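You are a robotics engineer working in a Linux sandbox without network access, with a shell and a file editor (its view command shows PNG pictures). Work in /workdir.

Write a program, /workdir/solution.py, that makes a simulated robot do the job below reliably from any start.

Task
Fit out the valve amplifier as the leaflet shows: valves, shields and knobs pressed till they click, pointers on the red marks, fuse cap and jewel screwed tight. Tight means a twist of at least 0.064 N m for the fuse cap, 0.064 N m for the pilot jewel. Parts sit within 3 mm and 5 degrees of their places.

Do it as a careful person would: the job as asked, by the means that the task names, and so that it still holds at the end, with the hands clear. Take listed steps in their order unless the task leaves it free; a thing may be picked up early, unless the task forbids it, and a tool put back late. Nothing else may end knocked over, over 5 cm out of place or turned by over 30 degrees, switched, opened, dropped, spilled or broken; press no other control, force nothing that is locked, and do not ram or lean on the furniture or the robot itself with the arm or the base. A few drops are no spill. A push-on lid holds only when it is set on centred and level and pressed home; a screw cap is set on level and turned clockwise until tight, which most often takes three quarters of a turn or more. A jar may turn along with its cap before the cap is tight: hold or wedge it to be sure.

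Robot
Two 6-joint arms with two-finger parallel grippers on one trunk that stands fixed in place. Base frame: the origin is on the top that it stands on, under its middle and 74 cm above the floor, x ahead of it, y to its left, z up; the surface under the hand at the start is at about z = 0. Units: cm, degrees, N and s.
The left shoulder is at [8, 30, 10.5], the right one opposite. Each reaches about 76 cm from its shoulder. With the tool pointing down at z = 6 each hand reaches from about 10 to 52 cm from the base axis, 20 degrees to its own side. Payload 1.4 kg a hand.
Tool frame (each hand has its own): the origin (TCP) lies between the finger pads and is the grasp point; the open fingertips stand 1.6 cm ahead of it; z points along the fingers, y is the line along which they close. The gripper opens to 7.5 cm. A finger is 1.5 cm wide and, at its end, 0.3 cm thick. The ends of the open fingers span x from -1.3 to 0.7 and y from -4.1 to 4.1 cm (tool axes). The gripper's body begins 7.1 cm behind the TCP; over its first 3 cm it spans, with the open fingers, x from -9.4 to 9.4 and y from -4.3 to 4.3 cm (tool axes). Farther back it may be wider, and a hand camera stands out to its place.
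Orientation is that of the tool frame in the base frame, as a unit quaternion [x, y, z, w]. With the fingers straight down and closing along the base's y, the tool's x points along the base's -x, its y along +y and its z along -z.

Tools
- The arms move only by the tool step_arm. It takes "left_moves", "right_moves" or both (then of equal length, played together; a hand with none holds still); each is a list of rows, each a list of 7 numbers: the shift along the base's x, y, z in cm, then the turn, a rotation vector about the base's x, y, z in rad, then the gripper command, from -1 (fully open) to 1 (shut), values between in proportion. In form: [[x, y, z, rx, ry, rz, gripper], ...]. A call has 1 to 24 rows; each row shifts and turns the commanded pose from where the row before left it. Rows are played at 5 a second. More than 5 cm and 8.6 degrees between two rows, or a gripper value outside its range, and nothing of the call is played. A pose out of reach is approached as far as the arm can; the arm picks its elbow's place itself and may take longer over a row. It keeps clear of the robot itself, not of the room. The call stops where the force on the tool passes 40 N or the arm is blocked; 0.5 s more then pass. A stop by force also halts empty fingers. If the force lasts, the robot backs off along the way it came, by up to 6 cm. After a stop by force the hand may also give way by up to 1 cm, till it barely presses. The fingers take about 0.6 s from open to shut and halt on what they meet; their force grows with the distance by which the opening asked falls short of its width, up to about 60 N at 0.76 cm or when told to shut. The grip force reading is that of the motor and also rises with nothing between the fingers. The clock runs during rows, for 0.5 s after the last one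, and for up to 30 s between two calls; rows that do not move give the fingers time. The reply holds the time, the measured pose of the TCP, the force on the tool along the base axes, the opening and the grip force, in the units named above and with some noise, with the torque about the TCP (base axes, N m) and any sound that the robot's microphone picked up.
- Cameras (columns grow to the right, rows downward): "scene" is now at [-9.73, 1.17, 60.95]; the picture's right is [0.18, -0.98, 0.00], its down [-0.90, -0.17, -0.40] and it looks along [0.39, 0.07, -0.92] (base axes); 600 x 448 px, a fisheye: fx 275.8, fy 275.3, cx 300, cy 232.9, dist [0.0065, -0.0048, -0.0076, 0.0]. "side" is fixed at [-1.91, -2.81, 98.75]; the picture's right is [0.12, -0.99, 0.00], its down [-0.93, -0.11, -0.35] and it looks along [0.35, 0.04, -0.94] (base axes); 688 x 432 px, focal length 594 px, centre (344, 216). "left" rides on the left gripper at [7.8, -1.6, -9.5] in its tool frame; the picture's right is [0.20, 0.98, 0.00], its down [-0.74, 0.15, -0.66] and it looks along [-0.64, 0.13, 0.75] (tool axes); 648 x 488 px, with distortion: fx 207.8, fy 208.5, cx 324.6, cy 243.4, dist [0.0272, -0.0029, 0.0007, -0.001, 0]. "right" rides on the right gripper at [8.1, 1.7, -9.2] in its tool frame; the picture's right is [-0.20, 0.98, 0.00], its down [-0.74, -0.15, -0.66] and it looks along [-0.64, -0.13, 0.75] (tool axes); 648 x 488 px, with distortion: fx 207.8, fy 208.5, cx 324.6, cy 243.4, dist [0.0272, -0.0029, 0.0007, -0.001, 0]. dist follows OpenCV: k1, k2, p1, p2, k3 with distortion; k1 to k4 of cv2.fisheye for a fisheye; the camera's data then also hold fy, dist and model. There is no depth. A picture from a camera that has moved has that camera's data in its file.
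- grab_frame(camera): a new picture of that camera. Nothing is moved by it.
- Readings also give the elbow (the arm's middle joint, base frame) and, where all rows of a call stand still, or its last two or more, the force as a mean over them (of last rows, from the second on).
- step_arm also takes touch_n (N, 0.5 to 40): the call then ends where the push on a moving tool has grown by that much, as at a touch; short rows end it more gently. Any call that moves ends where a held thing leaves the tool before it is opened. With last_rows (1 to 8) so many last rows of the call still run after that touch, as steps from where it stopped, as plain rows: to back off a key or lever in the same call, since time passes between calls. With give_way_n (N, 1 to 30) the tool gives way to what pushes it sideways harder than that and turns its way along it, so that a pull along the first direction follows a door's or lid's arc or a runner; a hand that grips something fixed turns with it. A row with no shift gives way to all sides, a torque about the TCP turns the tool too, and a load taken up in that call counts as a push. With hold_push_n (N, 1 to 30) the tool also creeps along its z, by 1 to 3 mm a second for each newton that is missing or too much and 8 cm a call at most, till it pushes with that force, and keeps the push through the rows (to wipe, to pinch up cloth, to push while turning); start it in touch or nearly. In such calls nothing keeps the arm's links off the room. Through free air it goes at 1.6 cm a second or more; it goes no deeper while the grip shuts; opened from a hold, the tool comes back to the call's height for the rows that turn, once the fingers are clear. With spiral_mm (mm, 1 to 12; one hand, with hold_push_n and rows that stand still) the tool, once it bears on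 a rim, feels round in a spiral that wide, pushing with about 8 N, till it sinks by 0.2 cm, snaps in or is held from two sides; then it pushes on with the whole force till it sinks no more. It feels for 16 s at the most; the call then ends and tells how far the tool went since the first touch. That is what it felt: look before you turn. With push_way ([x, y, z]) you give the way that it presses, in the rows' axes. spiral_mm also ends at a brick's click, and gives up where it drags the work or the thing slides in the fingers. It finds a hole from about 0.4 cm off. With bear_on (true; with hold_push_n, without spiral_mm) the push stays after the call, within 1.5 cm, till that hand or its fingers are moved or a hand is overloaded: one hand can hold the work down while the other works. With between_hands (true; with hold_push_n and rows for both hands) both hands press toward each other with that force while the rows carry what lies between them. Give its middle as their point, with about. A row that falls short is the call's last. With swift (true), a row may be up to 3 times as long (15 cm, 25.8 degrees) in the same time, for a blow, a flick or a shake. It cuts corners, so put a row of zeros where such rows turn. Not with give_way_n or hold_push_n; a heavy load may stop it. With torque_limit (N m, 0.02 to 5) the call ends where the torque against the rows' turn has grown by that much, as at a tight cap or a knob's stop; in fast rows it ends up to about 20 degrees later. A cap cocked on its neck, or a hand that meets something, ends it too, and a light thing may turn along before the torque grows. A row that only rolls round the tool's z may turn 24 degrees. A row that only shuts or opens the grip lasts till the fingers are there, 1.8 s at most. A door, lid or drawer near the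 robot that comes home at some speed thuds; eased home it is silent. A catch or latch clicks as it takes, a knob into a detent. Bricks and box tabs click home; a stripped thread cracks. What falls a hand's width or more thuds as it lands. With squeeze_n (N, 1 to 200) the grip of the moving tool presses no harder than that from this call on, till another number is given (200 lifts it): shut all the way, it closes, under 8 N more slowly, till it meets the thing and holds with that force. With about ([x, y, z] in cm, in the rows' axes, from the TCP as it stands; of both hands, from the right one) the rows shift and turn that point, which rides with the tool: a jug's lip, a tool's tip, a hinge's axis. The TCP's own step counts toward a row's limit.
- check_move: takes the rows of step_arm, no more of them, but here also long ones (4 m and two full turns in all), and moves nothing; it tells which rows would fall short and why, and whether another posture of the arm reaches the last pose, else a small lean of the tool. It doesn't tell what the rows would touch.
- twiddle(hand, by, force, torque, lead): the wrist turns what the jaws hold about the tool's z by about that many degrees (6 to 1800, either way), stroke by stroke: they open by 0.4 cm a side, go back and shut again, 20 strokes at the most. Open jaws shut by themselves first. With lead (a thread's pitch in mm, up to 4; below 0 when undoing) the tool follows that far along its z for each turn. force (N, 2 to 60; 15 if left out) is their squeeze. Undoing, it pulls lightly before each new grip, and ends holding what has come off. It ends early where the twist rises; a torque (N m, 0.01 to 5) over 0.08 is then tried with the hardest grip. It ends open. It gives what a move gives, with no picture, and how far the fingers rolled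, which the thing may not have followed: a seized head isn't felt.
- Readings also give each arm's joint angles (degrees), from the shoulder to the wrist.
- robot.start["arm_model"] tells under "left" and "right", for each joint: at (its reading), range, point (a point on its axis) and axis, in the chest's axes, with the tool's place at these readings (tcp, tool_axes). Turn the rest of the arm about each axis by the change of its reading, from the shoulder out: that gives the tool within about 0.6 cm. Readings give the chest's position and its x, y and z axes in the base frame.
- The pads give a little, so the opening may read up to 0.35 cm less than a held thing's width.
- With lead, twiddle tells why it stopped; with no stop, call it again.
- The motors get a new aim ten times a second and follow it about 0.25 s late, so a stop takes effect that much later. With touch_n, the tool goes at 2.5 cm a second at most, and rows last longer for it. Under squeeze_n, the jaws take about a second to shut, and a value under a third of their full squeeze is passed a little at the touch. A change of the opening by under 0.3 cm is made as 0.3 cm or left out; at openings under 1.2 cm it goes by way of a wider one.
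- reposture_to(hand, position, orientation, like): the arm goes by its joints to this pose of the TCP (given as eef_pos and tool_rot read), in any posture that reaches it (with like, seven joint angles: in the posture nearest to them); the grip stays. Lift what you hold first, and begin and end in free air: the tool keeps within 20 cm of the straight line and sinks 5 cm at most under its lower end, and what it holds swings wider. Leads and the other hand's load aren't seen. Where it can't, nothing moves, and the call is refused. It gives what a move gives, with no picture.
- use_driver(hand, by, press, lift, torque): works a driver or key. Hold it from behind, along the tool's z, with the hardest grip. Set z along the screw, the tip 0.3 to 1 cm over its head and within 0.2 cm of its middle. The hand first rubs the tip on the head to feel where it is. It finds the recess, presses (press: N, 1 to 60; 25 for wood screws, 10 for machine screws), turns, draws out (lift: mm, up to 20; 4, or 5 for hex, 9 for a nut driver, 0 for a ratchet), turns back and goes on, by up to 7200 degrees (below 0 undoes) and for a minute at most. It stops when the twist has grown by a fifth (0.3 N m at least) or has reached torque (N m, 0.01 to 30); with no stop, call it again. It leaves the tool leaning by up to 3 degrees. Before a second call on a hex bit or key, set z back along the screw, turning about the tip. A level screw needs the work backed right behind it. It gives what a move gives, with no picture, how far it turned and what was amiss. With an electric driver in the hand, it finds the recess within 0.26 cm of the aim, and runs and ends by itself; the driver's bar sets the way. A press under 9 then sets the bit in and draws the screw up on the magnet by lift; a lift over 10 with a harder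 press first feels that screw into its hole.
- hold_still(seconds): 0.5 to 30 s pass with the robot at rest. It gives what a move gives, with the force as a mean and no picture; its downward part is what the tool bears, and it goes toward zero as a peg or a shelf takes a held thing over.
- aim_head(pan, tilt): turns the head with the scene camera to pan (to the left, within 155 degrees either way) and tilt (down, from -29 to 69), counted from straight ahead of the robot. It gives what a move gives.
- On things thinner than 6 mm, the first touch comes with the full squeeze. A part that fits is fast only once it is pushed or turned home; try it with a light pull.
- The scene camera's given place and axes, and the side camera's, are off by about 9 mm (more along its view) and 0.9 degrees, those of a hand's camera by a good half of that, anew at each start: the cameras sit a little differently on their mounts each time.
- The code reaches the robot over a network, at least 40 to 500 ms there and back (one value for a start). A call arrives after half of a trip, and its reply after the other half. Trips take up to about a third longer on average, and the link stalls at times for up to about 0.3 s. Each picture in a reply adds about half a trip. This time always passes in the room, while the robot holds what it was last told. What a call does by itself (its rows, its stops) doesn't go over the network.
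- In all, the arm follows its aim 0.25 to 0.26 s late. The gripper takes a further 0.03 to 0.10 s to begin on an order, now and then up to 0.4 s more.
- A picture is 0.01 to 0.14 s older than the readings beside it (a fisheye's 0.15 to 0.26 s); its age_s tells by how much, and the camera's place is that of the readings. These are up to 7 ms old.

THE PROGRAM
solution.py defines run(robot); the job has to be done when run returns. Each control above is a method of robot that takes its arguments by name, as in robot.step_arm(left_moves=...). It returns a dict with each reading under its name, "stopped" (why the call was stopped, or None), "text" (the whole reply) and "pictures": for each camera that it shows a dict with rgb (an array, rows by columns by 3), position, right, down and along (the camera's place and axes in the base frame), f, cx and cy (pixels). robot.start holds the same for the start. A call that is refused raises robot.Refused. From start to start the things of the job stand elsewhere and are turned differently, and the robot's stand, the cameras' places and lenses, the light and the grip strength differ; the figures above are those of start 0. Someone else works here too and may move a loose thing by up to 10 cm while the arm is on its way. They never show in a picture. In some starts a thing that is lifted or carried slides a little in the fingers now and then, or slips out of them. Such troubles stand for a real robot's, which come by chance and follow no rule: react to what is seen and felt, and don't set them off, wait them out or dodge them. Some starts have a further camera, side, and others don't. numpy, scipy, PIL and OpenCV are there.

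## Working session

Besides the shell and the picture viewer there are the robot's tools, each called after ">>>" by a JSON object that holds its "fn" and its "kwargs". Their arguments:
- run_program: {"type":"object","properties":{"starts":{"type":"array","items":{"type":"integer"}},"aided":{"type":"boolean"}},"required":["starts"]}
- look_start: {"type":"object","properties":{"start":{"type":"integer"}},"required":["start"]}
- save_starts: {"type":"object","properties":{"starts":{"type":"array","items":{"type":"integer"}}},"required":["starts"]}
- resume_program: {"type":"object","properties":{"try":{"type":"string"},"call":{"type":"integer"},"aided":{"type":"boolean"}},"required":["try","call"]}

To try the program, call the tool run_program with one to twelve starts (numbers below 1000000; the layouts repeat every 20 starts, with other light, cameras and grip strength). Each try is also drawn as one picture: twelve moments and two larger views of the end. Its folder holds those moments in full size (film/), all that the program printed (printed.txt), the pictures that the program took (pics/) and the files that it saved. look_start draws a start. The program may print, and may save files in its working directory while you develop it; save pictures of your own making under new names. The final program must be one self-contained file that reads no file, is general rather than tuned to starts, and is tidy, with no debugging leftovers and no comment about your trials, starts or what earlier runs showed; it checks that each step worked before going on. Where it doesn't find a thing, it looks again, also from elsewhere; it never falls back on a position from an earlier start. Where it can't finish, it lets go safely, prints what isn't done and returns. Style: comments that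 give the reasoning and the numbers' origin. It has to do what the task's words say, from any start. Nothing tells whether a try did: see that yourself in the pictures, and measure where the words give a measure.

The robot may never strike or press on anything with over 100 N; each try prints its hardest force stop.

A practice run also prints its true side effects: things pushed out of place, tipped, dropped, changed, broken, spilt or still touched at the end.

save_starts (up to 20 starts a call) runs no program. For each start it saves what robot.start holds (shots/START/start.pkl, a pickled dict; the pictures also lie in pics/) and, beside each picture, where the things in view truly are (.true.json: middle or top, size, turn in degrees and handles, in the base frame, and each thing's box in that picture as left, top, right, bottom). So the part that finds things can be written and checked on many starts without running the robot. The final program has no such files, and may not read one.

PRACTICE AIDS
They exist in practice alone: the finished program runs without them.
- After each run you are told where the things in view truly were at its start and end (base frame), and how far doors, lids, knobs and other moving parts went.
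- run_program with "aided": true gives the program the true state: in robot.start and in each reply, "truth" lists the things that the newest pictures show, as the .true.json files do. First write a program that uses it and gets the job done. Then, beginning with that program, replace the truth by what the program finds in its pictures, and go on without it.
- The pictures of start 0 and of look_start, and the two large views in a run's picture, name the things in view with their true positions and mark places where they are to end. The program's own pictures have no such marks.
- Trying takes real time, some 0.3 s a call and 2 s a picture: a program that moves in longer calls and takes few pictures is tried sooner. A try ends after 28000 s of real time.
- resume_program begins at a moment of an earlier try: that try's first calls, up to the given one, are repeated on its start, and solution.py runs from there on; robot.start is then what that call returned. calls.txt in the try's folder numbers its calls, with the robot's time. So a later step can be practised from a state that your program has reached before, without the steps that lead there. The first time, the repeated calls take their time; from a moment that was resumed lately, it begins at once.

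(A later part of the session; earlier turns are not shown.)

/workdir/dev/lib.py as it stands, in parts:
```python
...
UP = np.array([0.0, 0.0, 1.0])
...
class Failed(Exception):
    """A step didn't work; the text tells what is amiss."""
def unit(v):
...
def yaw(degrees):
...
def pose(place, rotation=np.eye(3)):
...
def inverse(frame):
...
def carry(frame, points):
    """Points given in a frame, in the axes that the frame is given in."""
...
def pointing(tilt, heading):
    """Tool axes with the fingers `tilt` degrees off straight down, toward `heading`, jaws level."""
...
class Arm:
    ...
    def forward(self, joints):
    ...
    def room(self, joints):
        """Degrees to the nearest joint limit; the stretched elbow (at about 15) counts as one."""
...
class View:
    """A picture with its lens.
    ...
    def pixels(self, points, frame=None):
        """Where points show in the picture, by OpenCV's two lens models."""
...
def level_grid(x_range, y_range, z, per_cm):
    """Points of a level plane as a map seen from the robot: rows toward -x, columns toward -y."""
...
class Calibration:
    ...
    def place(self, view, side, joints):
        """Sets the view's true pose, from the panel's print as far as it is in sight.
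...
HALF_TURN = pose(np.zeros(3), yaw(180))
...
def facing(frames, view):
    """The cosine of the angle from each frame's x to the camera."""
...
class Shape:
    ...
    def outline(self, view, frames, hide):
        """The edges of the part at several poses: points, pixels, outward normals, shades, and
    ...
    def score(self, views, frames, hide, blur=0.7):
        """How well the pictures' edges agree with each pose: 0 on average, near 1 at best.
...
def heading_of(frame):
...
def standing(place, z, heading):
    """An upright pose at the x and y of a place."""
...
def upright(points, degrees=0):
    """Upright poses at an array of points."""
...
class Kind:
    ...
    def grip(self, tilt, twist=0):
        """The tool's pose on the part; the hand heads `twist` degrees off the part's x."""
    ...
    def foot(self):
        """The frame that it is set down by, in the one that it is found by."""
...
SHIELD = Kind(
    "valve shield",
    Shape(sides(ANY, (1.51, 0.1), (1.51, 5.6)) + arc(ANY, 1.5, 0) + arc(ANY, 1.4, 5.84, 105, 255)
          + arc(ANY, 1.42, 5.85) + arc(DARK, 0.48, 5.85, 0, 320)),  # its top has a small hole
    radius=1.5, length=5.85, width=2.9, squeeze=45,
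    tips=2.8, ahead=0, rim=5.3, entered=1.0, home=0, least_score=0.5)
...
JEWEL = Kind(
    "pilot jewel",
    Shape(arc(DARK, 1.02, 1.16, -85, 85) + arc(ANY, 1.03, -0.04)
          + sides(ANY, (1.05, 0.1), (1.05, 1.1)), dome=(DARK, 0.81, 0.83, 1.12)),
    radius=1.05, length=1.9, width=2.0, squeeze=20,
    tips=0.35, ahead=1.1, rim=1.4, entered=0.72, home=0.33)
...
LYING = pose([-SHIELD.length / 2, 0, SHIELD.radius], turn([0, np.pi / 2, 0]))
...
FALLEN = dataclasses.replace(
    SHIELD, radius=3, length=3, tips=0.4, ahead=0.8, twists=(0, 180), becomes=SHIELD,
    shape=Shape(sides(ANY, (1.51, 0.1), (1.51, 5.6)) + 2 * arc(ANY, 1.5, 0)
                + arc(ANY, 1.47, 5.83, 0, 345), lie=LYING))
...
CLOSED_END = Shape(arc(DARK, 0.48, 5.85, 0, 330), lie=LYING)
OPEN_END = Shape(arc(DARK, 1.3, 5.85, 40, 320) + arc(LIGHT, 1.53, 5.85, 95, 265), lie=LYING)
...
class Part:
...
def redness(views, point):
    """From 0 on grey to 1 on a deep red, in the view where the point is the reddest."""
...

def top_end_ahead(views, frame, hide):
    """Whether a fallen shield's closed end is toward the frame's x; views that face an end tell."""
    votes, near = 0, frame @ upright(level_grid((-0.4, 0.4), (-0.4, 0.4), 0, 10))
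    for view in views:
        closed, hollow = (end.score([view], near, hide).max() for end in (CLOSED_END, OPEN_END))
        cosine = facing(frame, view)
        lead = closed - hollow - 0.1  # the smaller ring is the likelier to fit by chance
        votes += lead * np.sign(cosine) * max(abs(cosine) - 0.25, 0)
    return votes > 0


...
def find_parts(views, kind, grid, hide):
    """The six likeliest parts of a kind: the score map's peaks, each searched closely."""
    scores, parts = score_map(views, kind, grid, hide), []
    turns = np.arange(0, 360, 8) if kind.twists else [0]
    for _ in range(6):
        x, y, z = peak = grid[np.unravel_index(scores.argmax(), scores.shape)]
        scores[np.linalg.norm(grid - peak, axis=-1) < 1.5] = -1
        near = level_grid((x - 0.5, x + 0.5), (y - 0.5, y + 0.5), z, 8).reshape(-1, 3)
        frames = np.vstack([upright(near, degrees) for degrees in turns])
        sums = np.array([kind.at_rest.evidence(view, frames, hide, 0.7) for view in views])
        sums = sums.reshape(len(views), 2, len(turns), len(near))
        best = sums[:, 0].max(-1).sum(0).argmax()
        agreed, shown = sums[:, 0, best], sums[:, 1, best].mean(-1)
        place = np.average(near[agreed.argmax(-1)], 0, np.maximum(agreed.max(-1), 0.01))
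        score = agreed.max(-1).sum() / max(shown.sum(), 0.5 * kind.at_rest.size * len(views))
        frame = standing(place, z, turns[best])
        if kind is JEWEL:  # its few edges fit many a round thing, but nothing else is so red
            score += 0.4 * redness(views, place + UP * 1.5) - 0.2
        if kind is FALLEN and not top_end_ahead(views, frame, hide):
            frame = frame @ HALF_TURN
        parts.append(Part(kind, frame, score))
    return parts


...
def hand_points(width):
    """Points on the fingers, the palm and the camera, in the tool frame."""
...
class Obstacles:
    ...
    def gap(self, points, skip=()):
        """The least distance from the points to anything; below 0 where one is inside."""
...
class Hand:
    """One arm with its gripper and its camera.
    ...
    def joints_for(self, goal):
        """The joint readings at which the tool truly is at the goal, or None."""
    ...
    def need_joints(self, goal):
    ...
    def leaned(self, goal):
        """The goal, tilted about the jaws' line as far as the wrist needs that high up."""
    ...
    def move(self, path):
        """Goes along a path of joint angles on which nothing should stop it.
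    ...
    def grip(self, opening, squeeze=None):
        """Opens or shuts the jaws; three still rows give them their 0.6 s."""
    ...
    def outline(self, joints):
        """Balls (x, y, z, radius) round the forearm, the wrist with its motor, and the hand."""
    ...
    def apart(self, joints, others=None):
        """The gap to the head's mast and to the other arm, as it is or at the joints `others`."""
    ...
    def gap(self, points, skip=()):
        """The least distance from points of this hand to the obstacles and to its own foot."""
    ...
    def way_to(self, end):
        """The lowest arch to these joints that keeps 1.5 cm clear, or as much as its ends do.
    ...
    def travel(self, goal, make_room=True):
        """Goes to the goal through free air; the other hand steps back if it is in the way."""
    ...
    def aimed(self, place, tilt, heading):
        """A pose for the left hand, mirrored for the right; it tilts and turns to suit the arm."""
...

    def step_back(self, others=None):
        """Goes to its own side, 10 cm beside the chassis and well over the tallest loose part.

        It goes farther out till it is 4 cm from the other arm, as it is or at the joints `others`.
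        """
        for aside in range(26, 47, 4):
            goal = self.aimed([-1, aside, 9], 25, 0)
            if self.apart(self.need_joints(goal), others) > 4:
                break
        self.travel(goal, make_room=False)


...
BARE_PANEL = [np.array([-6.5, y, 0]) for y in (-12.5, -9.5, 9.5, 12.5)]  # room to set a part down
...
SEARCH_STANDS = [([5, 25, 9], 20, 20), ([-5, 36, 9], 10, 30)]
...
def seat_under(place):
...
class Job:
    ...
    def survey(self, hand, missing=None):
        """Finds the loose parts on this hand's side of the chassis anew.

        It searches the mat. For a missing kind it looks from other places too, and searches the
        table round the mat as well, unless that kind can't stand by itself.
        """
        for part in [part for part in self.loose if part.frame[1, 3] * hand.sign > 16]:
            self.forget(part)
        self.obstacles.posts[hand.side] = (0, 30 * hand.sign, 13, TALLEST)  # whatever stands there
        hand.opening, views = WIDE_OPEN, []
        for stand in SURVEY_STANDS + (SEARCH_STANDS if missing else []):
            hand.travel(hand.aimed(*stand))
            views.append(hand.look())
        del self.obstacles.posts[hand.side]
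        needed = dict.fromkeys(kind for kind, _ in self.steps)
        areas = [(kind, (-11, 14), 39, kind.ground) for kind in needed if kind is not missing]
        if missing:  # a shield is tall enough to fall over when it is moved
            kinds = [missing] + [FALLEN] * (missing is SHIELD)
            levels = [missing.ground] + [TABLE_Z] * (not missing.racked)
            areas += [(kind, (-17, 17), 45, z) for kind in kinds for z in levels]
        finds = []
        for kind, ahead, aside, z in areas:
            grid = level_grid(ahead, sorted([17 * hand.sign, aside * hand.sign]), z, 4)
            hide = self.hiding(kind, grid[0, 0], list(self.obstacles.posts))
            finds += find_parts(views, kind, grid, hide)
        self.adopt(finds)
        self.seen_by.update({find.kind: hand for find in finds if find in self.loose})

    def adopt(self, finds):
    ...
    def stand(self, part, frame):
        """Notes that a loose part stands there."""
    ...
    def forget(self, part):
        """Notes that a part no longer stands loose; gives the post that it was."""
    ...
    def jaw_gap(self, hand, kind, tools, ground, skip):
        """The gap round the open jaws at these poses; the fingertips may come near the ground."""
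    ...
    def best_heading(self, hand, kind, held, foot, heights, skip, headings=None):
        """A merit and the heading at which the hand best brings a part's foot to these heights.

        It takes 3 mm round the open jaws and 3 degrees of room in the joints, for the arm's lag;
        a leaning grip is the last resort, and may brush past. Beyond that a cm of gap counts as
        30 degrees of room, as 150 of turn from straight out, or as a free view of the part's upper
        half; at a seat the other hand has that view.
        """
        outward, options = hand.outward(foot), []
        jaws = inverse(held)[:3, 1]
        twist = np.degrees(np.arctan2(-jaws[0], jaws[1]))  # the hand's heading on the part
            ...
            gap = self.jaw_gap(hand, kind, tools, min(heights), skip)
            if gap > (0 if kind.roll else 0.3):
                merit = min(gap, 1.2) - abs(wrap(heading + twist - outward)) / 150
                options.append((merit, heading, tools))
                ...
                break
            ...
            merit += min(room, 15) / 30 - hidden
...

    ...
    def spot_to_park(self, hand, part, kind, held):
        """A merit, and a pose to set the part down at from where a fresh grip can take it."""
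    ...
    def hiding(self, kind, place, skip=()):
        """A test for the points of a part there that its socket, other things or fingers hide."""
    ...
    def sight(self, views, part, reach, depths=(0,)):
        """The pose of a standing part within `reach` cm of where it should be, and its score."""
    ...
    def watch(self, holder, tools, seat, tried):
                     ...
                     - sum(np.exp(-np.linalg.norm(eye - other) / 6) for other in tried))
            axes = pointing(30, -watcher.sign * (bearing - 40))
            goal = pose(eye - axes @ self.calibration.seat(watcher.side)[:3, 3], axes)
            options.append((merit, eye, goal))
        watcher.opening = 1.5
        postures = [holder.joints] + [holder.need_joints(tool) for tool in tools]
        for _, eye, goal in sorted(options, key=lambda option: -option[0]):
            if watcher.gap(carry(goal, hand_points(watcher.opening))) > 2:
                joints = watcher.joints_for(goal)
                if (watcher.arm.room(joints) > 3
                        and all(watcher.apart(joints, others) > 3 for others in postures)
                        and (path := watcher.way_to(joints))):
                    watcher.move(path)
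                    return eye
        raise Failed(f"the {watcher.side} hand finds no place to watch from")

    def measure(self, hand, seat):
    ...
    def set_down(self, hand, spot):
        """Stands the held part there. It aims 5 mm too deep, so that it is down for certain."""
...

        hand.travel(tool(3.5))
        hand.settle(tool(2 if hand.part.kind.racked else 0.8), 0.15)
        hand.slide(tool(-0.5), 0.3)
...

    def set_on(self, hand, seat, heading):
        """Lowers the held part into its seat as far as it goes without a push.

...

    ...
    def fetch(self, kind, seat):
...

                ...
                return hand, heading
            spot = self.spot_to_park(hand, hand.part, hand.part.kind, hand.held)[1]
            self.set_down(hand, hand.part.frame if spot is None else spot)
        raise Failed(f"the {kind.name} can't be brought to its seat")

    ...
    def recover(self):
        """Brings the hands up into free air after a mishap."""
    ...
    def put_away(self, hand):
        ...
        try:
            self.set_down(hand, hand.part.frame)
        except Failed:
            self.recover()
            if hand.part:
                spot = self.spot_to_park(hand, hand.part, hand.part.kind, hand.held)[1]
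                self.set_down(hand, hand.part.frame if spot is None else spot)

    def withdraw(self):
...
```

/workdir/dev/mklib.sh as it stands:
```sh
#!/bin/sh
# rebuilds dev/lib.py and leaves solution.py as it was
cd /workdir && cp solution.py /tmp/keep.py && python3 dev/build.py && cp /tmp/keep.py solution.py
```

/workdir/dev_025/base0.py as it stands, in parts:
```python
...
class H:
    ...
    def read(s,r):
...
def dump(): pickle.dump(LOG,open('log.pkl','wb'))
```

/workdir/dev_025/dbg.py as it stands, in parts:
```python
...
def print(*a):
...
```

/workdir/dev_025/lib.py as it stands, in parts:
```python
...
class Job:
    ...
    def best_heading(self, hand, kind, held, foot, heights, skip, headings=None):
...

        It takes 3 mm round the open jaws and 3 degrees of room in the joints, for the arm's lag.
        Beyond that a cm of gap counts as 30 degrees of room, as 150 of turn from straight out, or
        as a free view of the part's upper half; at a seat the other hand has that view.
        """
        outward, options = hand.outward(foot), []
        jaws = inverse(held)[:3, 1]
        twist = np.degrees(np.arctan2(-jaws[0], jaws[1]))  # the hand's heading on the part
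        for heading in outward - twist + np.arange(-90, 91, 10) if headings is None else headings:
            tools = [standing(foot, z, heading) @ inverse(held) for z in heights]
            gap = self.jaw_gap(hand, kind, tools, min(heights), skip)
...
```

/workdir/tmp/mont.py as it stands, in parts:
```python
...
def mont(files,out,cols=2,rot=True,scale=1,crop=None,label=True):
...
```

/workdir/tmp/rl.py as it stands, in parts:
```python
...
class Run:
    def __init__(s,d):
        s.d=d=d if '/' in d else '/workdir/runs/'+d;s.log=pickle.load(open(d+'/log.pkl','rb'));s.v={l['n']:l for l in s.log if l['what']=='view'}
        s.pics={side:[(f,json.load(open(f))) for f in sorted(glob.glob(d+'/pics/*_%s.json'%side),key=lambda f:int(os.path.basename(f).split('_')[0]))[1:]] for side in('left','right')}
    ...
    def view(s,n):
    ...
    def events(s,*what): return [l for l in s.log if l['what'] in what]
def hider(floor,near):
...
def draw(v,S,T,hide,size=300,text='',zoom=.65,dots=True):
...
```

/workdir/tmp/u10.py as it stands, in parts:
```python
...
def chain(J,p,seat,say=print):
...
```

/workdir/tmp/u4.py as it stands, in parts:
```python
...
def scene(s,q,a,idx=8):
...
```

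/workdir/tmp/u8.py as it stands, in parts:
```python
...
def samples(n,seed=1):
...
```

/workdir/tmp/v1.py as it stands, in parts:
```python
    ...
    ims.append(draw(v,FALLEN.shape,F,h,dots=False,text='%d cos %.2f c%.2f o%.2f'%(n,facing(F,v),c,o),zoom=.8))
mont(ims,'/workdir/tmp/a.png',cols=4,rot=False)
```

```bash
cd /workdir && sed -n 1,238p dev/p1_core.py; grep -l "tilt 90\|FALLEN" runs/*/out.txt | tr '\n' ' '; cat dev/x3.py dev/x4.py | head -40
```

```text
"""Fits out the valve amplifier in the leaflet's order.

The head camera finds the chassis, and the hand cameras find the loose parts by their edges. The
arms' readings are millimetres and degrees off, while some seats leave under a millimetre of play.
So each picture from a hand is placed by the print on the panel, which also teaches a model of the
arms' errors. One hand brings a part over its seat, the other watches from the side, and the part
is lowered once both cameras see it centred. Push fits are pressed till their click is heard; the
fuse cap and the jewel are turned till the torque rises.

The sizes of the amplifier, its parts and the fingers are taken from the cameras' pictures of them.
Where the amplifier and the parts stand is found by looking.

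Lengths are in cm and poses are 4 x 4 matrices. Unless said otherwise they are in the chassis frame:
its origin is the middle of the panel, x is toward the transformers, y to the left and z up.
"""

import base64
import contextlib
import dataclasses
import functools
import itertools
import re
import zlib

import cv2
import numpy as np
from scipy.spatial.transform import Rotation

# ---------------------------------------------------------------------------------------------
# Poses, arms and cameras
# ---------------------------------------------------------------------------------------------

UP = np.array([0.0, 0.0, 1.0])
PANEL_HEIGHT = 6.52  # over the table; the chassis stands on the job board
TABLE_Z, MAT_Z, RACK_Z = -PANEL_HEIGHT, -5.4, -3.7  # the table, the board's mat, the racks' top


class Failed(Exception):
    """A step didn't work; the text tells what is amiss."""


def unit(v):
    return v / (np.linalg.norm(v, axis=-1, keepdims=True) + 1e-12)


def turn(vector):
    """The rotation matrix for a rotation vector."""
    return cv2.Rodrigues(np.asarray(vector, float))[0]


def yaw(degrees):
    return turn(UP * np.radians(degrees))


def wrap(degrees):
    return (degrees + 180) % 360 - 180


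def pose(place, rotation=np.eye(3)):
    result = np.eye(4)
    result[:3, :3], result[:3, 3] = rotation, place
    return result


def inverse(frame):
    return pose(-frame[:3, 3] @ frame[:3, :3], frame[:3, :3].T)


def carry(frame, points):
    """Points given in a frame, in the axes that the frame is given in."""
    return np.asarray(points, float) @ frame[:3, :3].T + frame[:3, 3]


def nudged(frame, step):
    """The frame shifted by step[:3] and turned about its own origin by step[3:], in outer axes."""
    return pose(frame[:3, 3] + step[:3], turn(step[3:]) @ frame[:3, :3])


def step_between(first, second):
    """The step by which the first frame is nudged onto the second."""
    rotation = Rotation.from_matrix(second[:3, :3] @ first[:3, :3].T)
    return np.r_[second[:3, 3] - first[:3, 3], rotation.as_rotvec()]


def raised(frame, height):
    return pose(frame[:3, 3] + UP * height, frame[:3, :3])


def pointing(tilt, heading):
    """Tool axes with the fingers `tilt` degrees off straight down, toward `heading`, jaws level."""
    return yaw(heading) @ turn([0, -np.radians(tilt), 0]) @ np.diag([-1.0, 1.0, -1.0])


def read_pose(reply, side):
    """The tool's pose in the base frame, as the motors tell it."""
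    return pose(reply[side + "_eef_pos"], Rotation.from_quat(reply[side + "_tool_rot"]).as_matrix())


class Arm:
    """Kinematics from robot.start["arm_model"], in degrees and in the base frame."""

    JOINTS = [0, 1, 3, 4, 5, 6]  # the third of the seven readings never moves

    def __init__(self, start, side):
        model, chest = start["arm_model"][side], np.array(start["chest position"])
        self.at = np.array(model["at"])[self.JOINTS]
        self.low, self.high = np.array(model["range"])[self.JOINTS].T
        self.points = np.array(model["point"])[self.JOINTS] + chest
        self.axes = unit(np.array(model["axis"])[self.JOINTS])
        axes = Rotation.from_matrix(np.array(model["tool_axes"]).T).as_matrix()
        self.tool = pose(np.array(model["tcp"]) + chest, axes)
        self.foot = self.points[0]

    def chain(self, joints):
        """The tool's pose, and a point on each joint's axis with its direction."""
        frame, points, axes = np.eye(4), [], []
        for point, axis, angle in zip(self.points, self.axes, np.radians(joints - self.at)):
            points.append(frame[:3, :3] @ point + frame[:3, 3])
            axes.append(frame[:3, :3] @ axis)
            rotation = turn(axis * angle)
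            frame = frame @ pose(point - rotation @ point, rotation)
        return frame @ self.tool, np.array(points), np.array(axes)

    def forward(self, joints):
        return self.chain(joints)[0]

    def jacobian(self, joints, at):
        """Shift (cm) of the point `at` and turn (rad), for one radian of each joint."""
        _, points, axes = self.chain(joints)
        return np.vstack([np.cross(axes, at - points).T, axes.T])

    def solve(self, goal, joints):
        """Joint angles for a pose, or None. A radian counts as 20 cm, about the hand's length."""
        weight = np.array([1, 1, 1, 20, 20, 20.0])
        joints = np.array(joints, float)
        for _ in range(25):
            frame, points, axes = self.chain(joints)
            error = step_between(frame, goal) * weight
            if np.abs(error).max() < 2e-3:
                return joints
            slope = np.vstack([np.cross(axes, frame[:3, 3] - points).T, axes.T * 20])
            change = np.linalg.solve(slope.T @ slope + 0.02 * np.eye(6), slope.T @ error)
            joints += np.degrees(change) * min(1, 0.5 / np.abs(change).max())
        return None

    def room(self, joints):
        """Degrees to the nearest joint limit; the stretched elbow (at about 15) counts as one."""
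        if joints is None:
            return -90.0
        return min((joints - self.low).min(), (self.high - joints).min(), joints[2] - 22)

    def weight_torques(self, joints):
        """Rough torque (N m) of the links' weight on each joint: it only shapes the sag."""
        frame, points, axes = self.chain(joints)
        middles = [(points[1] + points[2]) / 2, (points[2] + points[3]) / 2,
                   frame[:3, 3] - 11 * frame[:3, 2]]
        newtons = [15, 10, 12]  # upper arm, forearm and hand
        return np.array([sum(newtons[k] * np.cross(middles[k] - points[j], -UP) @ axes[j] / 100
                             for k in range(max(min(j, 3) - 1, 0), 3)) for j in range(6)])


class View:
    """A picture with its lens.

    The camera (x right, y down) is said to be at `given` in the base frame; `frame` is where it
    truly is in the chassis frame, once that is known.
    """

    def __init__(self, picture):
        self.rgb = np.asarray(picture["rgb"], np.float32)
        self.focal = np.array([picture["f"], picture.get("fy", picture["f"])], float)
        self.centre = np.array([picture["cx"], picture["cy"]], float)
        self.dist = np.array(picture.get("dist", np.zeros(5)), float)
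        self.fisheye = picture.get("model") == "fisheye"
        axes = np.array([picture["right"], picture["down"], picture["along"]], float).T
        self.given = pose(picture["position"], Rotation.from_matrix(axes).as_matrix())
        self.frame = self.given
        self.marks = 0  # how many marks of the panel's print placed this view
        self.fingers = []  # tool pose and opening of each hand that may hide things
        self.fields = {}

    def pixels(self, points, frame=None):
        """Where points show in the picture, by OpenCV's two lens models."""
        frame = self.frame if frame is None else frame
        local = (np.asarray(points, float) - frame[:3, 3]) @ frame[:3, :3]
        if self.fisheye:
            radius = np.hypot(local[..., 0], local[..., 1]) + 1e-9
            angle = np.arctan2(radius, local[..., 2])
            bent = angle * np.polyval(np.r_[self.dist[::-1], 1], angle ** 2)
            return local[..., :2] * (bent / radius)[..., None] * self.focal + self.centre
        k1, k2, p1, p2, k3 = self.dist
        depth = np.maximum(local[..., 2], 1e-3)
        x, y = local[..., 0] / depth, local[..., 1] / depth
        r2 = np.minimum(x * x + y * y, 5)  # beyond the picture's corners the polynomial folds back
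        gain = 1 + r2 * (k1 + r2 * (k2 + r2 * k3))
        bent = np.stack([x * gain + 2 * p1 * x * y + p2 * (r2 + 2 * x * x),
                         y * gain + p1 * (r2 + 2 * y * y) + 2 * p2 * x * y], -1)
        return bent * self.focal + self.centre

    def pixel_slopes(self, points, frame):
        """Pixels, and how they move with a small step (see nudged) of the camera."""
        pixels = self.pixels(points, frame)
        moved = [self.pixels(points, nudged(frame, step)) for step in 1e-5 * np.eye(6)]
        return pixels, (np.stack(moved, -1) - pixels[..., None]) / 1e-5

    def inside(self, pixels, margin=2):
        size = np.array(self.rgb.shape[1::-1]) - 1
        return ((pixels > margin) & (pixels < size - margin)).all(-1)

    def sample(self, pixels, image=None, how=cv2.INTER_CUBIC):
        """The picture (or an image of its size) at an array of pixels with two leading axes."""
        where = np.clip(pixels, -10, 5000).astype(np.float32)
        image = self.rgb if image is None else image
        return cv2.remap(image, where, None, how, borderMode=cv2.BORDER_REPLICATE)

    def edge_field(self, blur):
        """Toward the brighter side at each pixel, in the colour that changes most there.

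        The length is near 1 on a clear edge and near 0 where only grain (about 3 grey levels)
        changes the picture, so that a glare counts no more than any other edge.
        """
        if blur not in self.fields:
            smooth = cv2.GaussianBlur(self.rgb, (0, 0), blur)
            slopes = np.stack(np.gradient(smooth, axis=(1, 0)), -1)
            strongest = (slopes ** 2).sum(-1).argmax(-1)
            slope = np.take_along_axis(slopes, strongest[..., None, None], 2)[:, :, 0]
            floor = (1.6 + 0.018 * smooth.mean(-1, keepdims=True)) / (blur + 0.3)
            self.fields[blur] = slope / np.sqrt((slope ** 2).sum(-1, keepdims=True) + floor ** 2)
        return self.fields[blur]


def level_grid(x_range, y_range, z, per_cm):
    """Points of a level plane as a map seen from the robot: rows toward -x, columns toward -y."""
    xs = x_range[1] - (np.arange(round((x_range[1] - x_range[0]) * per_cm)) + 0.5) / per_cm
    ys = y_range[1] - (np.arange(round((y_range[1] - y_range[0]) * per_cm)) + 0.5) / per_cm
    return np.stack(np.broadcast_arrays(xs[:, None], ys[None, :], z), -1)


runs/017_start0/out.txt runs/017_start17/out.txt runs/017_start25/out.txt runs/017_start8/out.txt runs/030_start101/out.txt runs/031_start0/out.txt runs/031_start11/out.txt runs/031_start12/out.txt runs/031_start2/out.txt runs/031_start5/out.txt runs/031_start7/out.txt runs/031_start8/out.txt runs/031_start9/out.txt 
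def topple(job, part, way):
    hand=job.hands[1];p=part.frame[:3,3];d=yaw(way)[:,0];hand.opening=0.6
    def tool(s,z): return hand.leaned(pose(p+d*s+UP*z,pointing(15,0)))
    hand.travel(tool(-2.9,10));hand.look();hand.slide(tool(-2.9,6.5));hand.slide(tool(1.2,6.5),.5);hand.slide(tool(1.2,10))
    job.forget(part)
def work(self):
    self.insist(self.prepare)
    rng=np.random.default_rng(int(abs(self.robot.start['right_eef_pos'][2])*1000+self.robot.start['left_eef_pos'][0]*100))
    for part in sorted([p for p in self.loose if p.kind is SHIELD],key=lambda p:p.frame[1,3]):
        with contextlib.suppress(Failed): topple(self,part,rng.uniform(0,360))
    self.robot.hold_still(seconds=3)
    hand=self.hands[1];hand.opening=WIDE_OPEN
    for stand in [([-2, 19, 8], 28, 25), ([-3, 27, 8], 15, 0), ([0, 34, 8], 22, -25),([5, 25, 9], 20, 20), ([-5, 36, 9], 10, 30)]:
        hand.travel(hand.aimed(*stand));hand.look()
    LOG.append(dict(what='wide',views=[v.n for v in D.views]))
    P([(t['centre'],t['yaw'],t['tilt']) for t in D.truth if t['name']=='valve shield'])
    self.steps=[]
Job.work=work

def topple(job, part, way):
    hand=job.hands[1];p=part.frame[:3,3];d=yaw(way)[:,0];hand.opening=0.6
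    def tool(s,z): return hand.leaned(pose(p+d*s+UP*z,pointing(15,0)))
    hand.travel(tool(-2.9,10));hand.look();hand.slide(tool(-2.9,6.5));hand.slide(tool(1.2,6.5),.5);hand.slide(tool(1.2,10))
def work(self):
    self.insist(self.prepare)
    rng=np.random.default_rng(int(abs(self.robot.start['right_eef_pos'][2])*1000+self.robot.start['left_eef_pos'][0]*100))
    for part in sorted([p for p in self.loose if p.kind is SHIELD],key=lambda p:p.frame[1,3])[1:]:
        with contextlib.suppress(Failed): topple(self,part,rng.uniform(0,360))
    self.steps=self.steps[3:9]+self.steps[12:]
    for seat in OCTALS: self.obstacles.posts[seat]=(*seat,1.65,9.3)
    while self.steps:
        kind, seat = self.steps[0]
        self.insist(self.fit, kind, seat)
        del self.steps[0]
Job.work=work
```

```bash
cd /workdir/tmp && ls -d ../runs/01[567]* | tr '\n' ' '; cat > v2.py <<'EOF'
from rl import *
rows=[]
for d in sorted(glob.glob('/workdir/runs/01[567]_*')+glob.glob('/workdir/runs/031_*')):
    if not os.path.exists(d+'/log.pkl'): continue
    R=Run(d);seen=set()
    for n,l in R.v.items():
        if n not in R.file: continue
        for name,p,a,t in l['truth']:
            if name!='valve shield' or abs(t-90)>3 or abs(p[2]+5.85/2-1.5+5.4)>.4: continue
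            F=standing(p,-5.4,a);eye=l['frame'][:3,3];F=F if (eye-F[:3,3])@F[:3,0]>0 else F@HALF_TURN
            end=carry(F,[2.92,0,1.5]);c=unit(eye-end)@F[:3,0];dist=np.linalg.norm(eye-end)
            key=(tuple(p.round()),tuple((eye/3).round()))
            if c<.3 or dist>30 or key in seen: continue
            v=R.view(n);h=hider(-99,F[:3,3])
            if OPEN_END.outline(v,F[None],h)[-1].mean()<.7: continue
            seen.add(key)
            near=F@upright(level_grid((-0.5,0.5),(-0.5,0.5),0,10))
            cl,o=(e.score([v],near,h).max() for e in (CLOSED_END,OPEN_END))
            rows.append((c,dist,cl,o,d.split('/')[-1],n,F,draw(v,OPEN_END,F,h,size=130,dots=False,zoom=.9,text='')))
rows.sort(key=lambda r:-r[0]);print(len(rows));pickle.dump(rows,open('v2.pkl','wb'))
ims=[]
for i,(c,dist,cl,o,d,n,F,a) in enumerate(rows[:96]):
    a=a.copy();cv2.putText(a,'%d c%.2f d%.0f'%(i,c,dist),(2,11),0,.4,(0,255,255),1);cv2.putText(a,'%.2f %.2f %s'%(cl,o,'CL' if cl-o>.1 else 'OP'),(2,126),0,.42,(0,255,0) if cl-o>.1 else (0,0,255),1);ims.append(a)
mont(ims,'/workdir/tmp/a.png',cols=12,rot=False)
EOF
time python3 v2.py
```

```text
../runs/016_start0 ../runs/016_start14 ../runs/016_start17 ../runs/016_start3 ../runs/016_start5 ../runs/016_start9 ../runs/017_start0 ../runs/017_start14 ../runs/017_start17 ../runs/017_start25 ../runs/017_start3 ../runs/017_start8 24
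real	0m4.886s
user	0m4.542s
sys	0m0.304s
```

View /workdir/tmp/a.png

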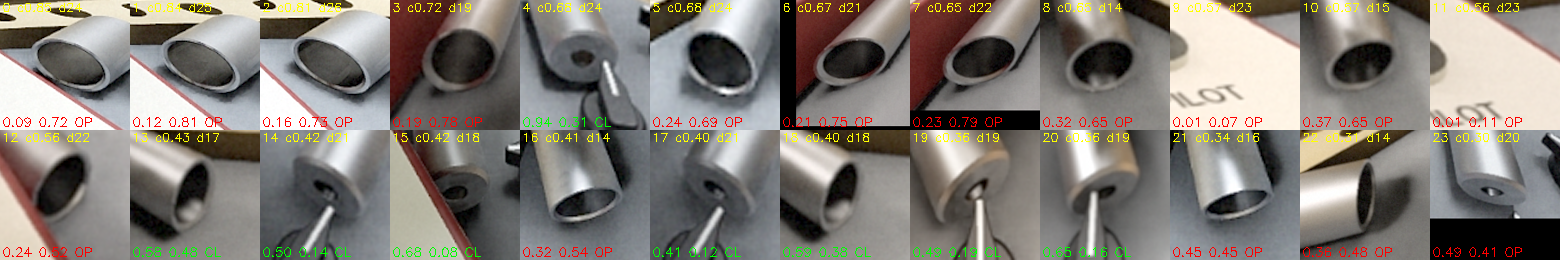

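```bash
cd /workdir/tmp && sed -n 1,40p plan.py | cut -c1-260; cat > v3.py <<'EOF'
from u10 import *
import rl
R=rl.Run('031_start0');g=R.events('grasped')[-1];held=g['hands'][1][2];print(held, g['hands'][1][1])
print(inverse(FALLEN.grip(-10,0))@LYING);print(inverse(FALLEN.grip(-10,180))@LYING)
J,p,seat=scene(0,(1.59,-27.57),85);h=J.hands[1]
print(J.spots)
chain(*scene(0,(4.81,-17.89),8))
J.forget(p)
for name,H in (('ideal',inverse(FALLEN.grip(-10,0))@LYING),('real',held)):
    m,sp=J.spot_to_park(h,p,FALLEN,H);print(name,m,sp is not None and (sp[:3,3],heading_of(sp)))
    for spot in BARE_PANEL+J.spots:
        o=[]
        for hd in range(-90,91,10):
            tools=[standing(spot,spot[2]+z,hd)@inverse(H) for z in (0,2)]
            gp=J.jaw_gap(h,FALLEN,tools,spot[2],[p]);rm=min(h.arm.room(h.joints_for(t)) for t in tools)
            if gp>-.3 and rm>-2:o.append('%d:%.1f/%.0f'%(hd,gp,rm))
        print('  ',spot,*o)
EOF
time python3 v3.py
```

```text
import sys,pickle,json,time;sys.path.insert(0,'/workdir/dev')
from lib import *
np.set_printoptions(precision=1,suppress=True,linewidth=200)
NOM=[(RECTIFIER,2,24.5,-4.82,0),(POWER,8.5,24.5,-4.82,0),(POWER,8.5,31,-4.82,0)]+[(PREAMP,9,-23.5-5*k,-5.4,0) for k in range(3)]+[(SHIELD,1.5,-21.5-6.2*k,-5.4,0) for k in range(3)]+[(FUSE,2,31,-5.4,0),(CAP,-5.7,30,-5.4,0),(JEWEL,-5.7,23.5,-5.4,0)]+[(KNOB,-5.8,
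def make(s):
    class R: start=pickle.load(open(f'/workdir/shots/{s}/start.pkl','rb'))
    J=Job(R);t=json.load(open(f'/workdir/shots/{s}/pics/000_side.true.json'))['things'][0];J.calibration.set_chassis(*t['centre'][:2],t['yaw']+90,.5)
    for k,x,y,z,a in NOM: J.stand(Part(k,None),standing((x,y),z,a))
    return J
if __name__=='__main__':
  for s in map(int,sys.argv[1:]):
    J=make(s);o=[]
    for (kind,seat),p in zip(STEPS,list(J.loose)):
        pl=J.plan(p,seat)
        if pl:
            h,k,t,tw,hd=pl;post=J.obstacles.posts.pop(p);m=J.heading_to_set(h,kind,inverse(k.grip(t,tw)),seat);J.obstacles.posts[p]=post
            o.append('%s%d%s'%(h.side[0],t,'S' if k is SKIRT else 'P' if m[1] is None else '?' if m[0]<.6 else ''))
        else: o.append('NONE')
        if kind.racked: J.obstacles.posts[tuple(p.frame[:2,3])]=(*p.frame[:2,3],3,RACK_Z)
        J.spots+=[p.frame[:3,3]]*(not kind.racked);J.stand(p,standing(seat,kind.home,0));J.obstacles.posts[seat]=J.forget(p)
        if kind in SCREWED:
            try: o[-1]+='/%d'%J.screwing_arc(J.hands[seat[1]<0],kind,seat)[0]
            except Failed: o[-1]+='/NONE'
    print(s,J.calibration.chassis()[:2,3],*o,flush=True)
[[-0.17  0.   -0.99  2.82]
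 [ 0.01  1.    0.    0.  ]
 [ 0.99 -0.01 -0.17  1.06]
 [ 0.    0.    0.    1.  ]] [[ -0.12  -0.99  -0.03   1.42]
 [ -0.98   0.12  -0.18 -27.92]
 [  0.18   0.01  -0.98  -1.36]
 [  0.     0.     0.     1.  ]]
[[-0.17  0.   -0.98  2.92]
 [ 0.    1.    0.    0.  ]
 [ 0.98  0.   -0.17  1.1 ]
 [ 0.    0.    0.    1.  ]]
[[-0.17 -0.    0.98 -2.84]
 [-0.   -1.   -0.    0.  ]
 [ 0.98 -0.    0.17  0.09]
 [ 0.    0.    0.    1.  ]]
[array([  1.5, -21.5,  -5.4]), array([  1.5, -27.7,  -5.4])]
   right ENDS -20 -90 -> [  1.5 -27.7  -5.4] 85 0.7
   right FALLEN -10 0 -> [-6.5  9.5  0. ] 54 0.9
   right SHIELD 40 fit
ideal 0.872480210847568 (array([-6.5,  9.5,  0. ]), np.float64(54.28044491735257))
   [ -6.5 -12.5   0. ] -10:0.4/8 0:0.4/13 10:0.4/10 20:0.4/4 30:0.4/1 40:0.4/-1 50:0.4/-0 60:0.4/1 70:0.2/5 80:-0.0/11 90:0.0/13
   [-6.5 -9.5  0. ] -10:0.4/8 0:0.4/12 10:0.4/16 20:0.4/9 30:0.4/5 40:0.4/2 50:0.4/2 60:0.4/3 70:0.0/6
   [-6.5  9.5  0. ] 0:0.4/9 10:0.4/17 20:0.4/27 30:0.4/39 40:0.4/38 50:0.4/35 60:0.3/33
   [-6.5 12.5  0. ] 0:0.4/9 10:0.4/17 20:0.4/27 30:0.4/39 40:0.4/44 50:0.4/40 60:0.3/39
   [  1.5 -21.5  -5.4]
   [  1.5 -27.7  -5.4]
real -inf False
   [ -6.5 -12.5   0. ] -10:0.3/8 0:0.3/13 10:0.3/10 20:0.3/4 30:0.3/1 40:0.3/-1 50:0.3/-1 60:0.3/1 70:0.2/4 80:-0.1/10 90:-0.1/13
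   [-6.5 -9.5  0. ] -10:0.3/8 0:0.3/12 10:0.3/16 20:0.3/9 30:0.3/4 40:0.3/2 50:0.3/1 60:0.3/2 70:-0.1/5
   [-6.5  9.5  0. ] 0:0.3/9 10:0.3/16 20:0.3/27 30:0.3/39 40:0.3/38 50:0.3/35 60:0.3/33
   [-6.5 12.5  0. ] 0:0.3/9 10:0.3/16 20:0.3/26 30:0.3/38 40:0.3/43 50:0.3/40 60:0.3/38
   [  1.5 -21.5  -5.4]
   [  1.5 -27.7  -5.4]
real	0m10.114s
user	0m10.211s
sys	0m0.064s
```

```bash
cd /workdir && cp -r dev dev_031 && python3 - <<'EOF'
import re
def sub(path, old, new):
    s=open(path).read(); assert s.count(old)==1,(path,old,s.count(old)); open(path,'w').write(s.replace(old,new))
J='dev/p5_job.py';M='dev/p4_motion.py';P='dev/p3_parts.py'

# ---- the choice of a place for a camera is shared
sub(J,'''            axes = pointing(30, -watcher.sign * (bearing - 40))
            goal = pose(eye - axes @ self.calibration.seat(watcher.side)[:3, 3], axes)
            options.append((merit, eye, goal))
        watcher.opening = 1.5
        postures = [holder.joints] + [holder.need_joints(tool) for tool in tools]
        for _, eye, goal in sorted(options, key=lambda option: -option[0]):
            if watcher.gap(carry(goal, hand_points(watcher.opening))) > 2:
                joints = watcher.joints_for(goal)
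                if (watcher.arm.room(joints) > 3
                        and all(watcher.apart(joints, others) > 3 for others in postures)
                        and (path := watcher.way_to(joints))):
                    watcher.move(path)
                    return eye
        raise Failed(f"the {watcher.side} hand finds no place to watch from")
''','''            options.append((merit, eye, pointing(30, -watcher.sign * (bearing - 40))))
        return watcher.take_stand(options, [holder.need_joints(tool) for tool in tools])

    def find_top(self, hand, part):
        """Turns a fallen shield's frame so that its x is toward the closed end.

        At a slant, the mouth's dark slit looks like the hole in the top. So the camera goes where
        it faces either end most squarely, with a centimetre free round its line of sight.
        """
        places = itertools.product((part.frame, part.frame @ HALF_TURN), range(135, 226, 15),
                                   (9, 13, 17), (8, 11, 14))
        options = []
        for frame, swing, distance, height in places:
            end, bearing = carry(frame @ LYING, UP * SHIELD.length), heading_of(frame) + swing
            eye = end - yaw(bearing)[:, 0] * distance + UP * height
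            free = self.obstacles.gap(np.linspace(end, eye, 20), [part])
            merit = unit(eye - end) @ frame[:3, 0] + min(free, 1) / 5
            options += [(merit, eye, pointing(30, bearing + past)) for past in (-35, 35)]
        hand.take_stand(options)
        view, hide = hand.look(), self.hiding(FALLEN, part.frame[:3, 3], [part])
        if shows_closed_end(view, part.frame, hide) != (facing(part.frame, view) > 0):
            part.frame = part.frame @ HALF_TURN
''')
sub(M,'''    def step_back(self, others=None):''','''    def take_stand(self, options, postures=()):
        """Brings the camera to the best place that it can get to, and gives that place.

        An option is a merit, the place and the tool's axes. The hand stays clear of the other arm,
        also when that goes on to the joint angles in `postures`.
        """
        self.opening, postures = 1.5, [self.other.joints, *postures]
        for _, eye, axes in sorted(options, key=lambda option: -option[0]):
            goal = pose(eye - axes @ self.calibration.seat(self.side)[:3, 3], axes)
            if self.gap(carry(goal, hand_points(self.opening))) > 2:
                joints = self.joints_for(goal)
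                if (self.arm.room(joints) > 3
                        and all(self.apart(joints, others) > 3 for others in postures)
                        and (path := self.way_to(joints))):
                    self.move(path)
                    return eye
        raise Failed(f"the {self.side} hand finds no place to watch from")

    def step_back(self, others=None):''')
sub(P,'''def top_end_ahead(views, frame, hide):
    """Whether a fallen shield's closed end is toward the frame's x; views that face an end tell."""
    votes, near = 0, frame @ upright(level_grid((-0.4, 0.4), (-0.4, 0.4), 0, 10))
    for view in views:
        closed, hollow = (end.score([view], near, hide).max() for end in (CLOSED_END, OPEN_END))
        cosine = facing(frame, view)
        lead = closed - hollow - 0.1  # the smaller ring is the likelier to fit by chance
        votes += lead * np.sign(cosine) * max(abs(cosine) - 0.25, 0)
    return votes > 0
''','''def shows_closed_end(view, frame, hide):
    """Whether the end of a fallen shield that is toward the camera is the closed one."""
    near = frame @ upright(level_grid((-0.7, 0.7), (-0.7, 0.7), 0, 10))
    closed, hollow = (end.score([view], near, hide).max() for end in (CLOSED_END, OPEN_END))
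    return closed > hollow + 0.1  # the smaller ring is the likelier to fit by chance
''')
sub(P,'''        frame = standing(place, z, turns[best])
        if kind is JEWEL:  # its few edges fit many a round thing, but nothing else is so red
            score += 0.4 * redness(views, place + UP * 1.5) - 0.2
        if kind is FALLEN and not top_end_ahead(views, frame, hide):
            frame = frame @ HALF_TURN
        parts.append(Part(kind, frame, score))
''','''        if kind is JEWEL:  # its few edges fit many a round thing, but nothing else is so red
            score += 0.4 * redness(views, place + UP * 1.5) - 0.2
        parts.append(Part(kind, standing(place, z, turns[best]), score))
''')
sub(J,'''        self.seen_by.update({find.kind: hand for find in finds if find in self.loose})
''','''        for part in [find for find in finds if find in self.loose]:
            self.seen_by[part.kind] = hand
            if part.kind is FALLEN:
                self.find_top(hand, part)
''')

# ---- a held part always has somewhere to go
sub(J,'''        It takes 3 mm round the open jaws and 3 degrees of room in the joints, for the arm's lag;
        a leaning grip is the last resort, and may brush past. Beyond that a cm of gap counts as
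        30 degrees of room, as 150 of turn from straight out, or as a free view of the part's upper
        half; at a seat the other hand has that view.
        """
        outward, options = hand.outward(foot), []
''','''        It takes 3 mm round the open jaws and 3 degrees of room in the joints, for the arm's lag.
        The jaws may brush past in a leaning grip, which is the last resort, and to park a part that
        they already hold, since that never sits quite as planned. Beyond that a cm of gap counts as
        30 degrees of room, as 150 of turn from straight out, or as a free view of the part's upper
        half; at a seat the other hand has that view.
        """
        outward, options = hand.outward(foot), []
        least_gap = 0 if kind.roll or (hand.part and not seat_under(foot)) else 0.3
''')
sub(J,"            if gap > (0 if kind.roll else 0.3):\n","            if gap > least_gap:\n")
sub(J,'''        hand.travel(tool(3.5))
''','''        hand.travel(hand.leaned(tool(3.5)))
''')
sub(J,'''    def set_on(self, hand, seat, heading):''','''    def put_back(self, hand):
        """Sets the held part down just as it was taken, which is sure to be within reach."""
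        part, kind, frame = hand.part, hand.part.kind, hand.part.frame
        self.set_down(hand, frame @ kind.foot())
        if kind is FALLEN:  # it hasn't been stood up after all
            part.kind = FALLEN
        self.stand(part, frame)

    def park(self, hand):
        """Sets the held part down where it is easiest to take anew, or else back where it was."""
        spot = self.spot_to_park(hand, hand.part, hand.part.kind, hand.held)[1]
        if spot is None:
            self.put_back(hand)
        else:
            self.set_down(hand, spot)

    def set_on(self, hand, seat, heading):''')
sub(J,'''            spot = self.spot_to_park(hand, hand.part, hand.part.kind, hand.held)[1]
            self.set_down(hand, hand.part.frame if spot is None else spot)
        raise Failed''','''            self.park(hand)
        raise Failed''')
sub(J,'''            self.set_down(hand, hand.part.frame)
        except Failed:
            self.recover()
            if hand.part:
                spot = self.spot_to_park(hand, hand.part, hand.part.kind, hand.held)[1]
                self.set_down(hand, hand.part.frame if spot is None else spot)
''','''            self.put_back(hand)
        except Failed:
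            self.recover()
            if hand.part:
                self.park(hand)
''')
EOF
bash dev/mklib.sh; awk 'length>100{print FILENAME": "FNR}' dev/p*.py; cd tmp; cat > v4.py <<'EOF'
from u8 import *
import lib
Hand.move=lambda h,path:setattr(h,'joints',path[-1])
class Stop(Exception): pass
def look(h): raise Stop
Hand.look=look
out=[]
for s,q,a in samples(int(sys.argv[1]))+[(9,np.array([-1.6,-30.7,-5.4]),48),(0,np.array([4.8,-17.9,-5.4]),8),(5,np.array([-2.1,-18.9,-5.4]),152),(1,np.array([10.2,-18,-5.4]),24)]:
    J,p,seat=scene(s,q,a);h=J.hands[1];h.joints=h.joints_for(h.aimed(*SEARCH_STANDS[-1]));h.other.joints=h.other.joints_for(h.other.aimed([-1,26,9],25,0));t=time.time()
    try: J.find_top(h,p)
    except Stop: pass
    except Failed as e: print(s,q,a,e);continue
    tool=h.calibration.tool('right',h.arm.forward(h.joints),h.joints);v=View(J.robot.start['pictures']['right']);v.frame=tool@h.calibration.seat('right');v.fingers=[(tool,1.5)]
    eye=v.frame[:3,3];F=p.frame if facing(p.frame,v)>0 else p.frame@HALF_TURN;end=carry(F@LYING,UP*5.85);hide=J.hiding(FALLEN,q,[p])
    r=(unit(eye-end)@F[:3,0],J.obstacles.gap(np.linspace(end,eye,40),[p]),*(e.outline(v,p.frame[None],hide)[-1].mean() for e in(CLOSED_END,OPEN_END)));out.append(r)
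    if r[0]<.62 or r[1]<.5 or min(r[2:])<.7: print(s,q[:2],round(a),'cos %.2f free %.1f shown %.2f %.2f'%r,eye,v.pixels(end),'%.1fs'%(time.time()-t))
print(np.percentile(out,[0,10,50],axis=0).round(2).tolist(),len(out))
EOF
time python3 v4.py 70
```

```text
11 [ -1.9 -25. ] -136 cos 0.90 free -0.4 shown 0.00 0.36 [-16.2 -38.8   4.1] [488.5 175. ] 0.1s
16 [ -2.1 -28.8] -136 cos 0.90 free 0.1 shown 0.56 0.36 [-16.4 -42.6   4.1] [488.9 174.8] 0.1s
6 [ -1.1 -25.7] -129 cos 0.87 free 1.0 shown 1.00 0.69 [ -9.8 -43.5   4.1] [488.4 174.6] 0.1s
18 [ -2.9 -31.7] 151 cos 0.81 free 0.2 shown 0.78 0.61 [-17.6 -18.5   7.1] [228.9 190.8] 0.1s
9 [ -1.6 -30.7] 48 cos 0.87 free -0.1 shown 0.56 0.44 [-11.3 -48.    4.1] [489.2 175. ] 0.1s
[[0.66, -0.38, 0.0, 0.36], [0.77, 1.1, 1.0, 1.0], [0.87, 1.5, 1.0, 1.0]] 74
real	0m10.329s
user	0m10.317s
sys	0m0.116s
```

```bash
cd /workdir && sed -i 's|min(free, 1) / 5|min(free, 1) / 2|' dev/p5_job.py && bash dev/mklib.sh && cd tmp && python3 v4.py 120; python3 - <<'EOF'
from mont import *
import glob
fs=[f'/workdir/shots/{s}/pics/000_scene.png' for s in (0,3,5,8,9,12)]
mont(fs,'/workdir/tmp/a.png',cols=3,rot=False,scale=.85)
EOF
```

```text
11 [ -1.9 -25. ] -136 cos 0.52 free 1.5 shown 1.00 1.00 [  4.9 -15.2  10.1] [234.3  68.8] 0.1s
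6 [ -1.1 -25.7] -129 cos 0.87 free 1.0 shown 1.00 0.69 [ -9.8 -43.5   4.1] [488.4 174.6] 0.1s
2 [ -2.2 -24.4] -146 cos 0.47 free 1.5 shown 1.00 1.00 [  4.2 -14.7  10.1] [234.3  68.1] 0.1s
9 [ -1.6 -30.7] 48 cos 0.61 free 1.5 shown 1.00 1.00 [  4.4 -20.5   7.1] [233.2 107.4] 0.1s
[[0.47, 0.85, 1.0, 0.69], [0.74, 1.5, 1.0, 1.0], [0.87, 1.5, 1.0, 1.0]] 124
```

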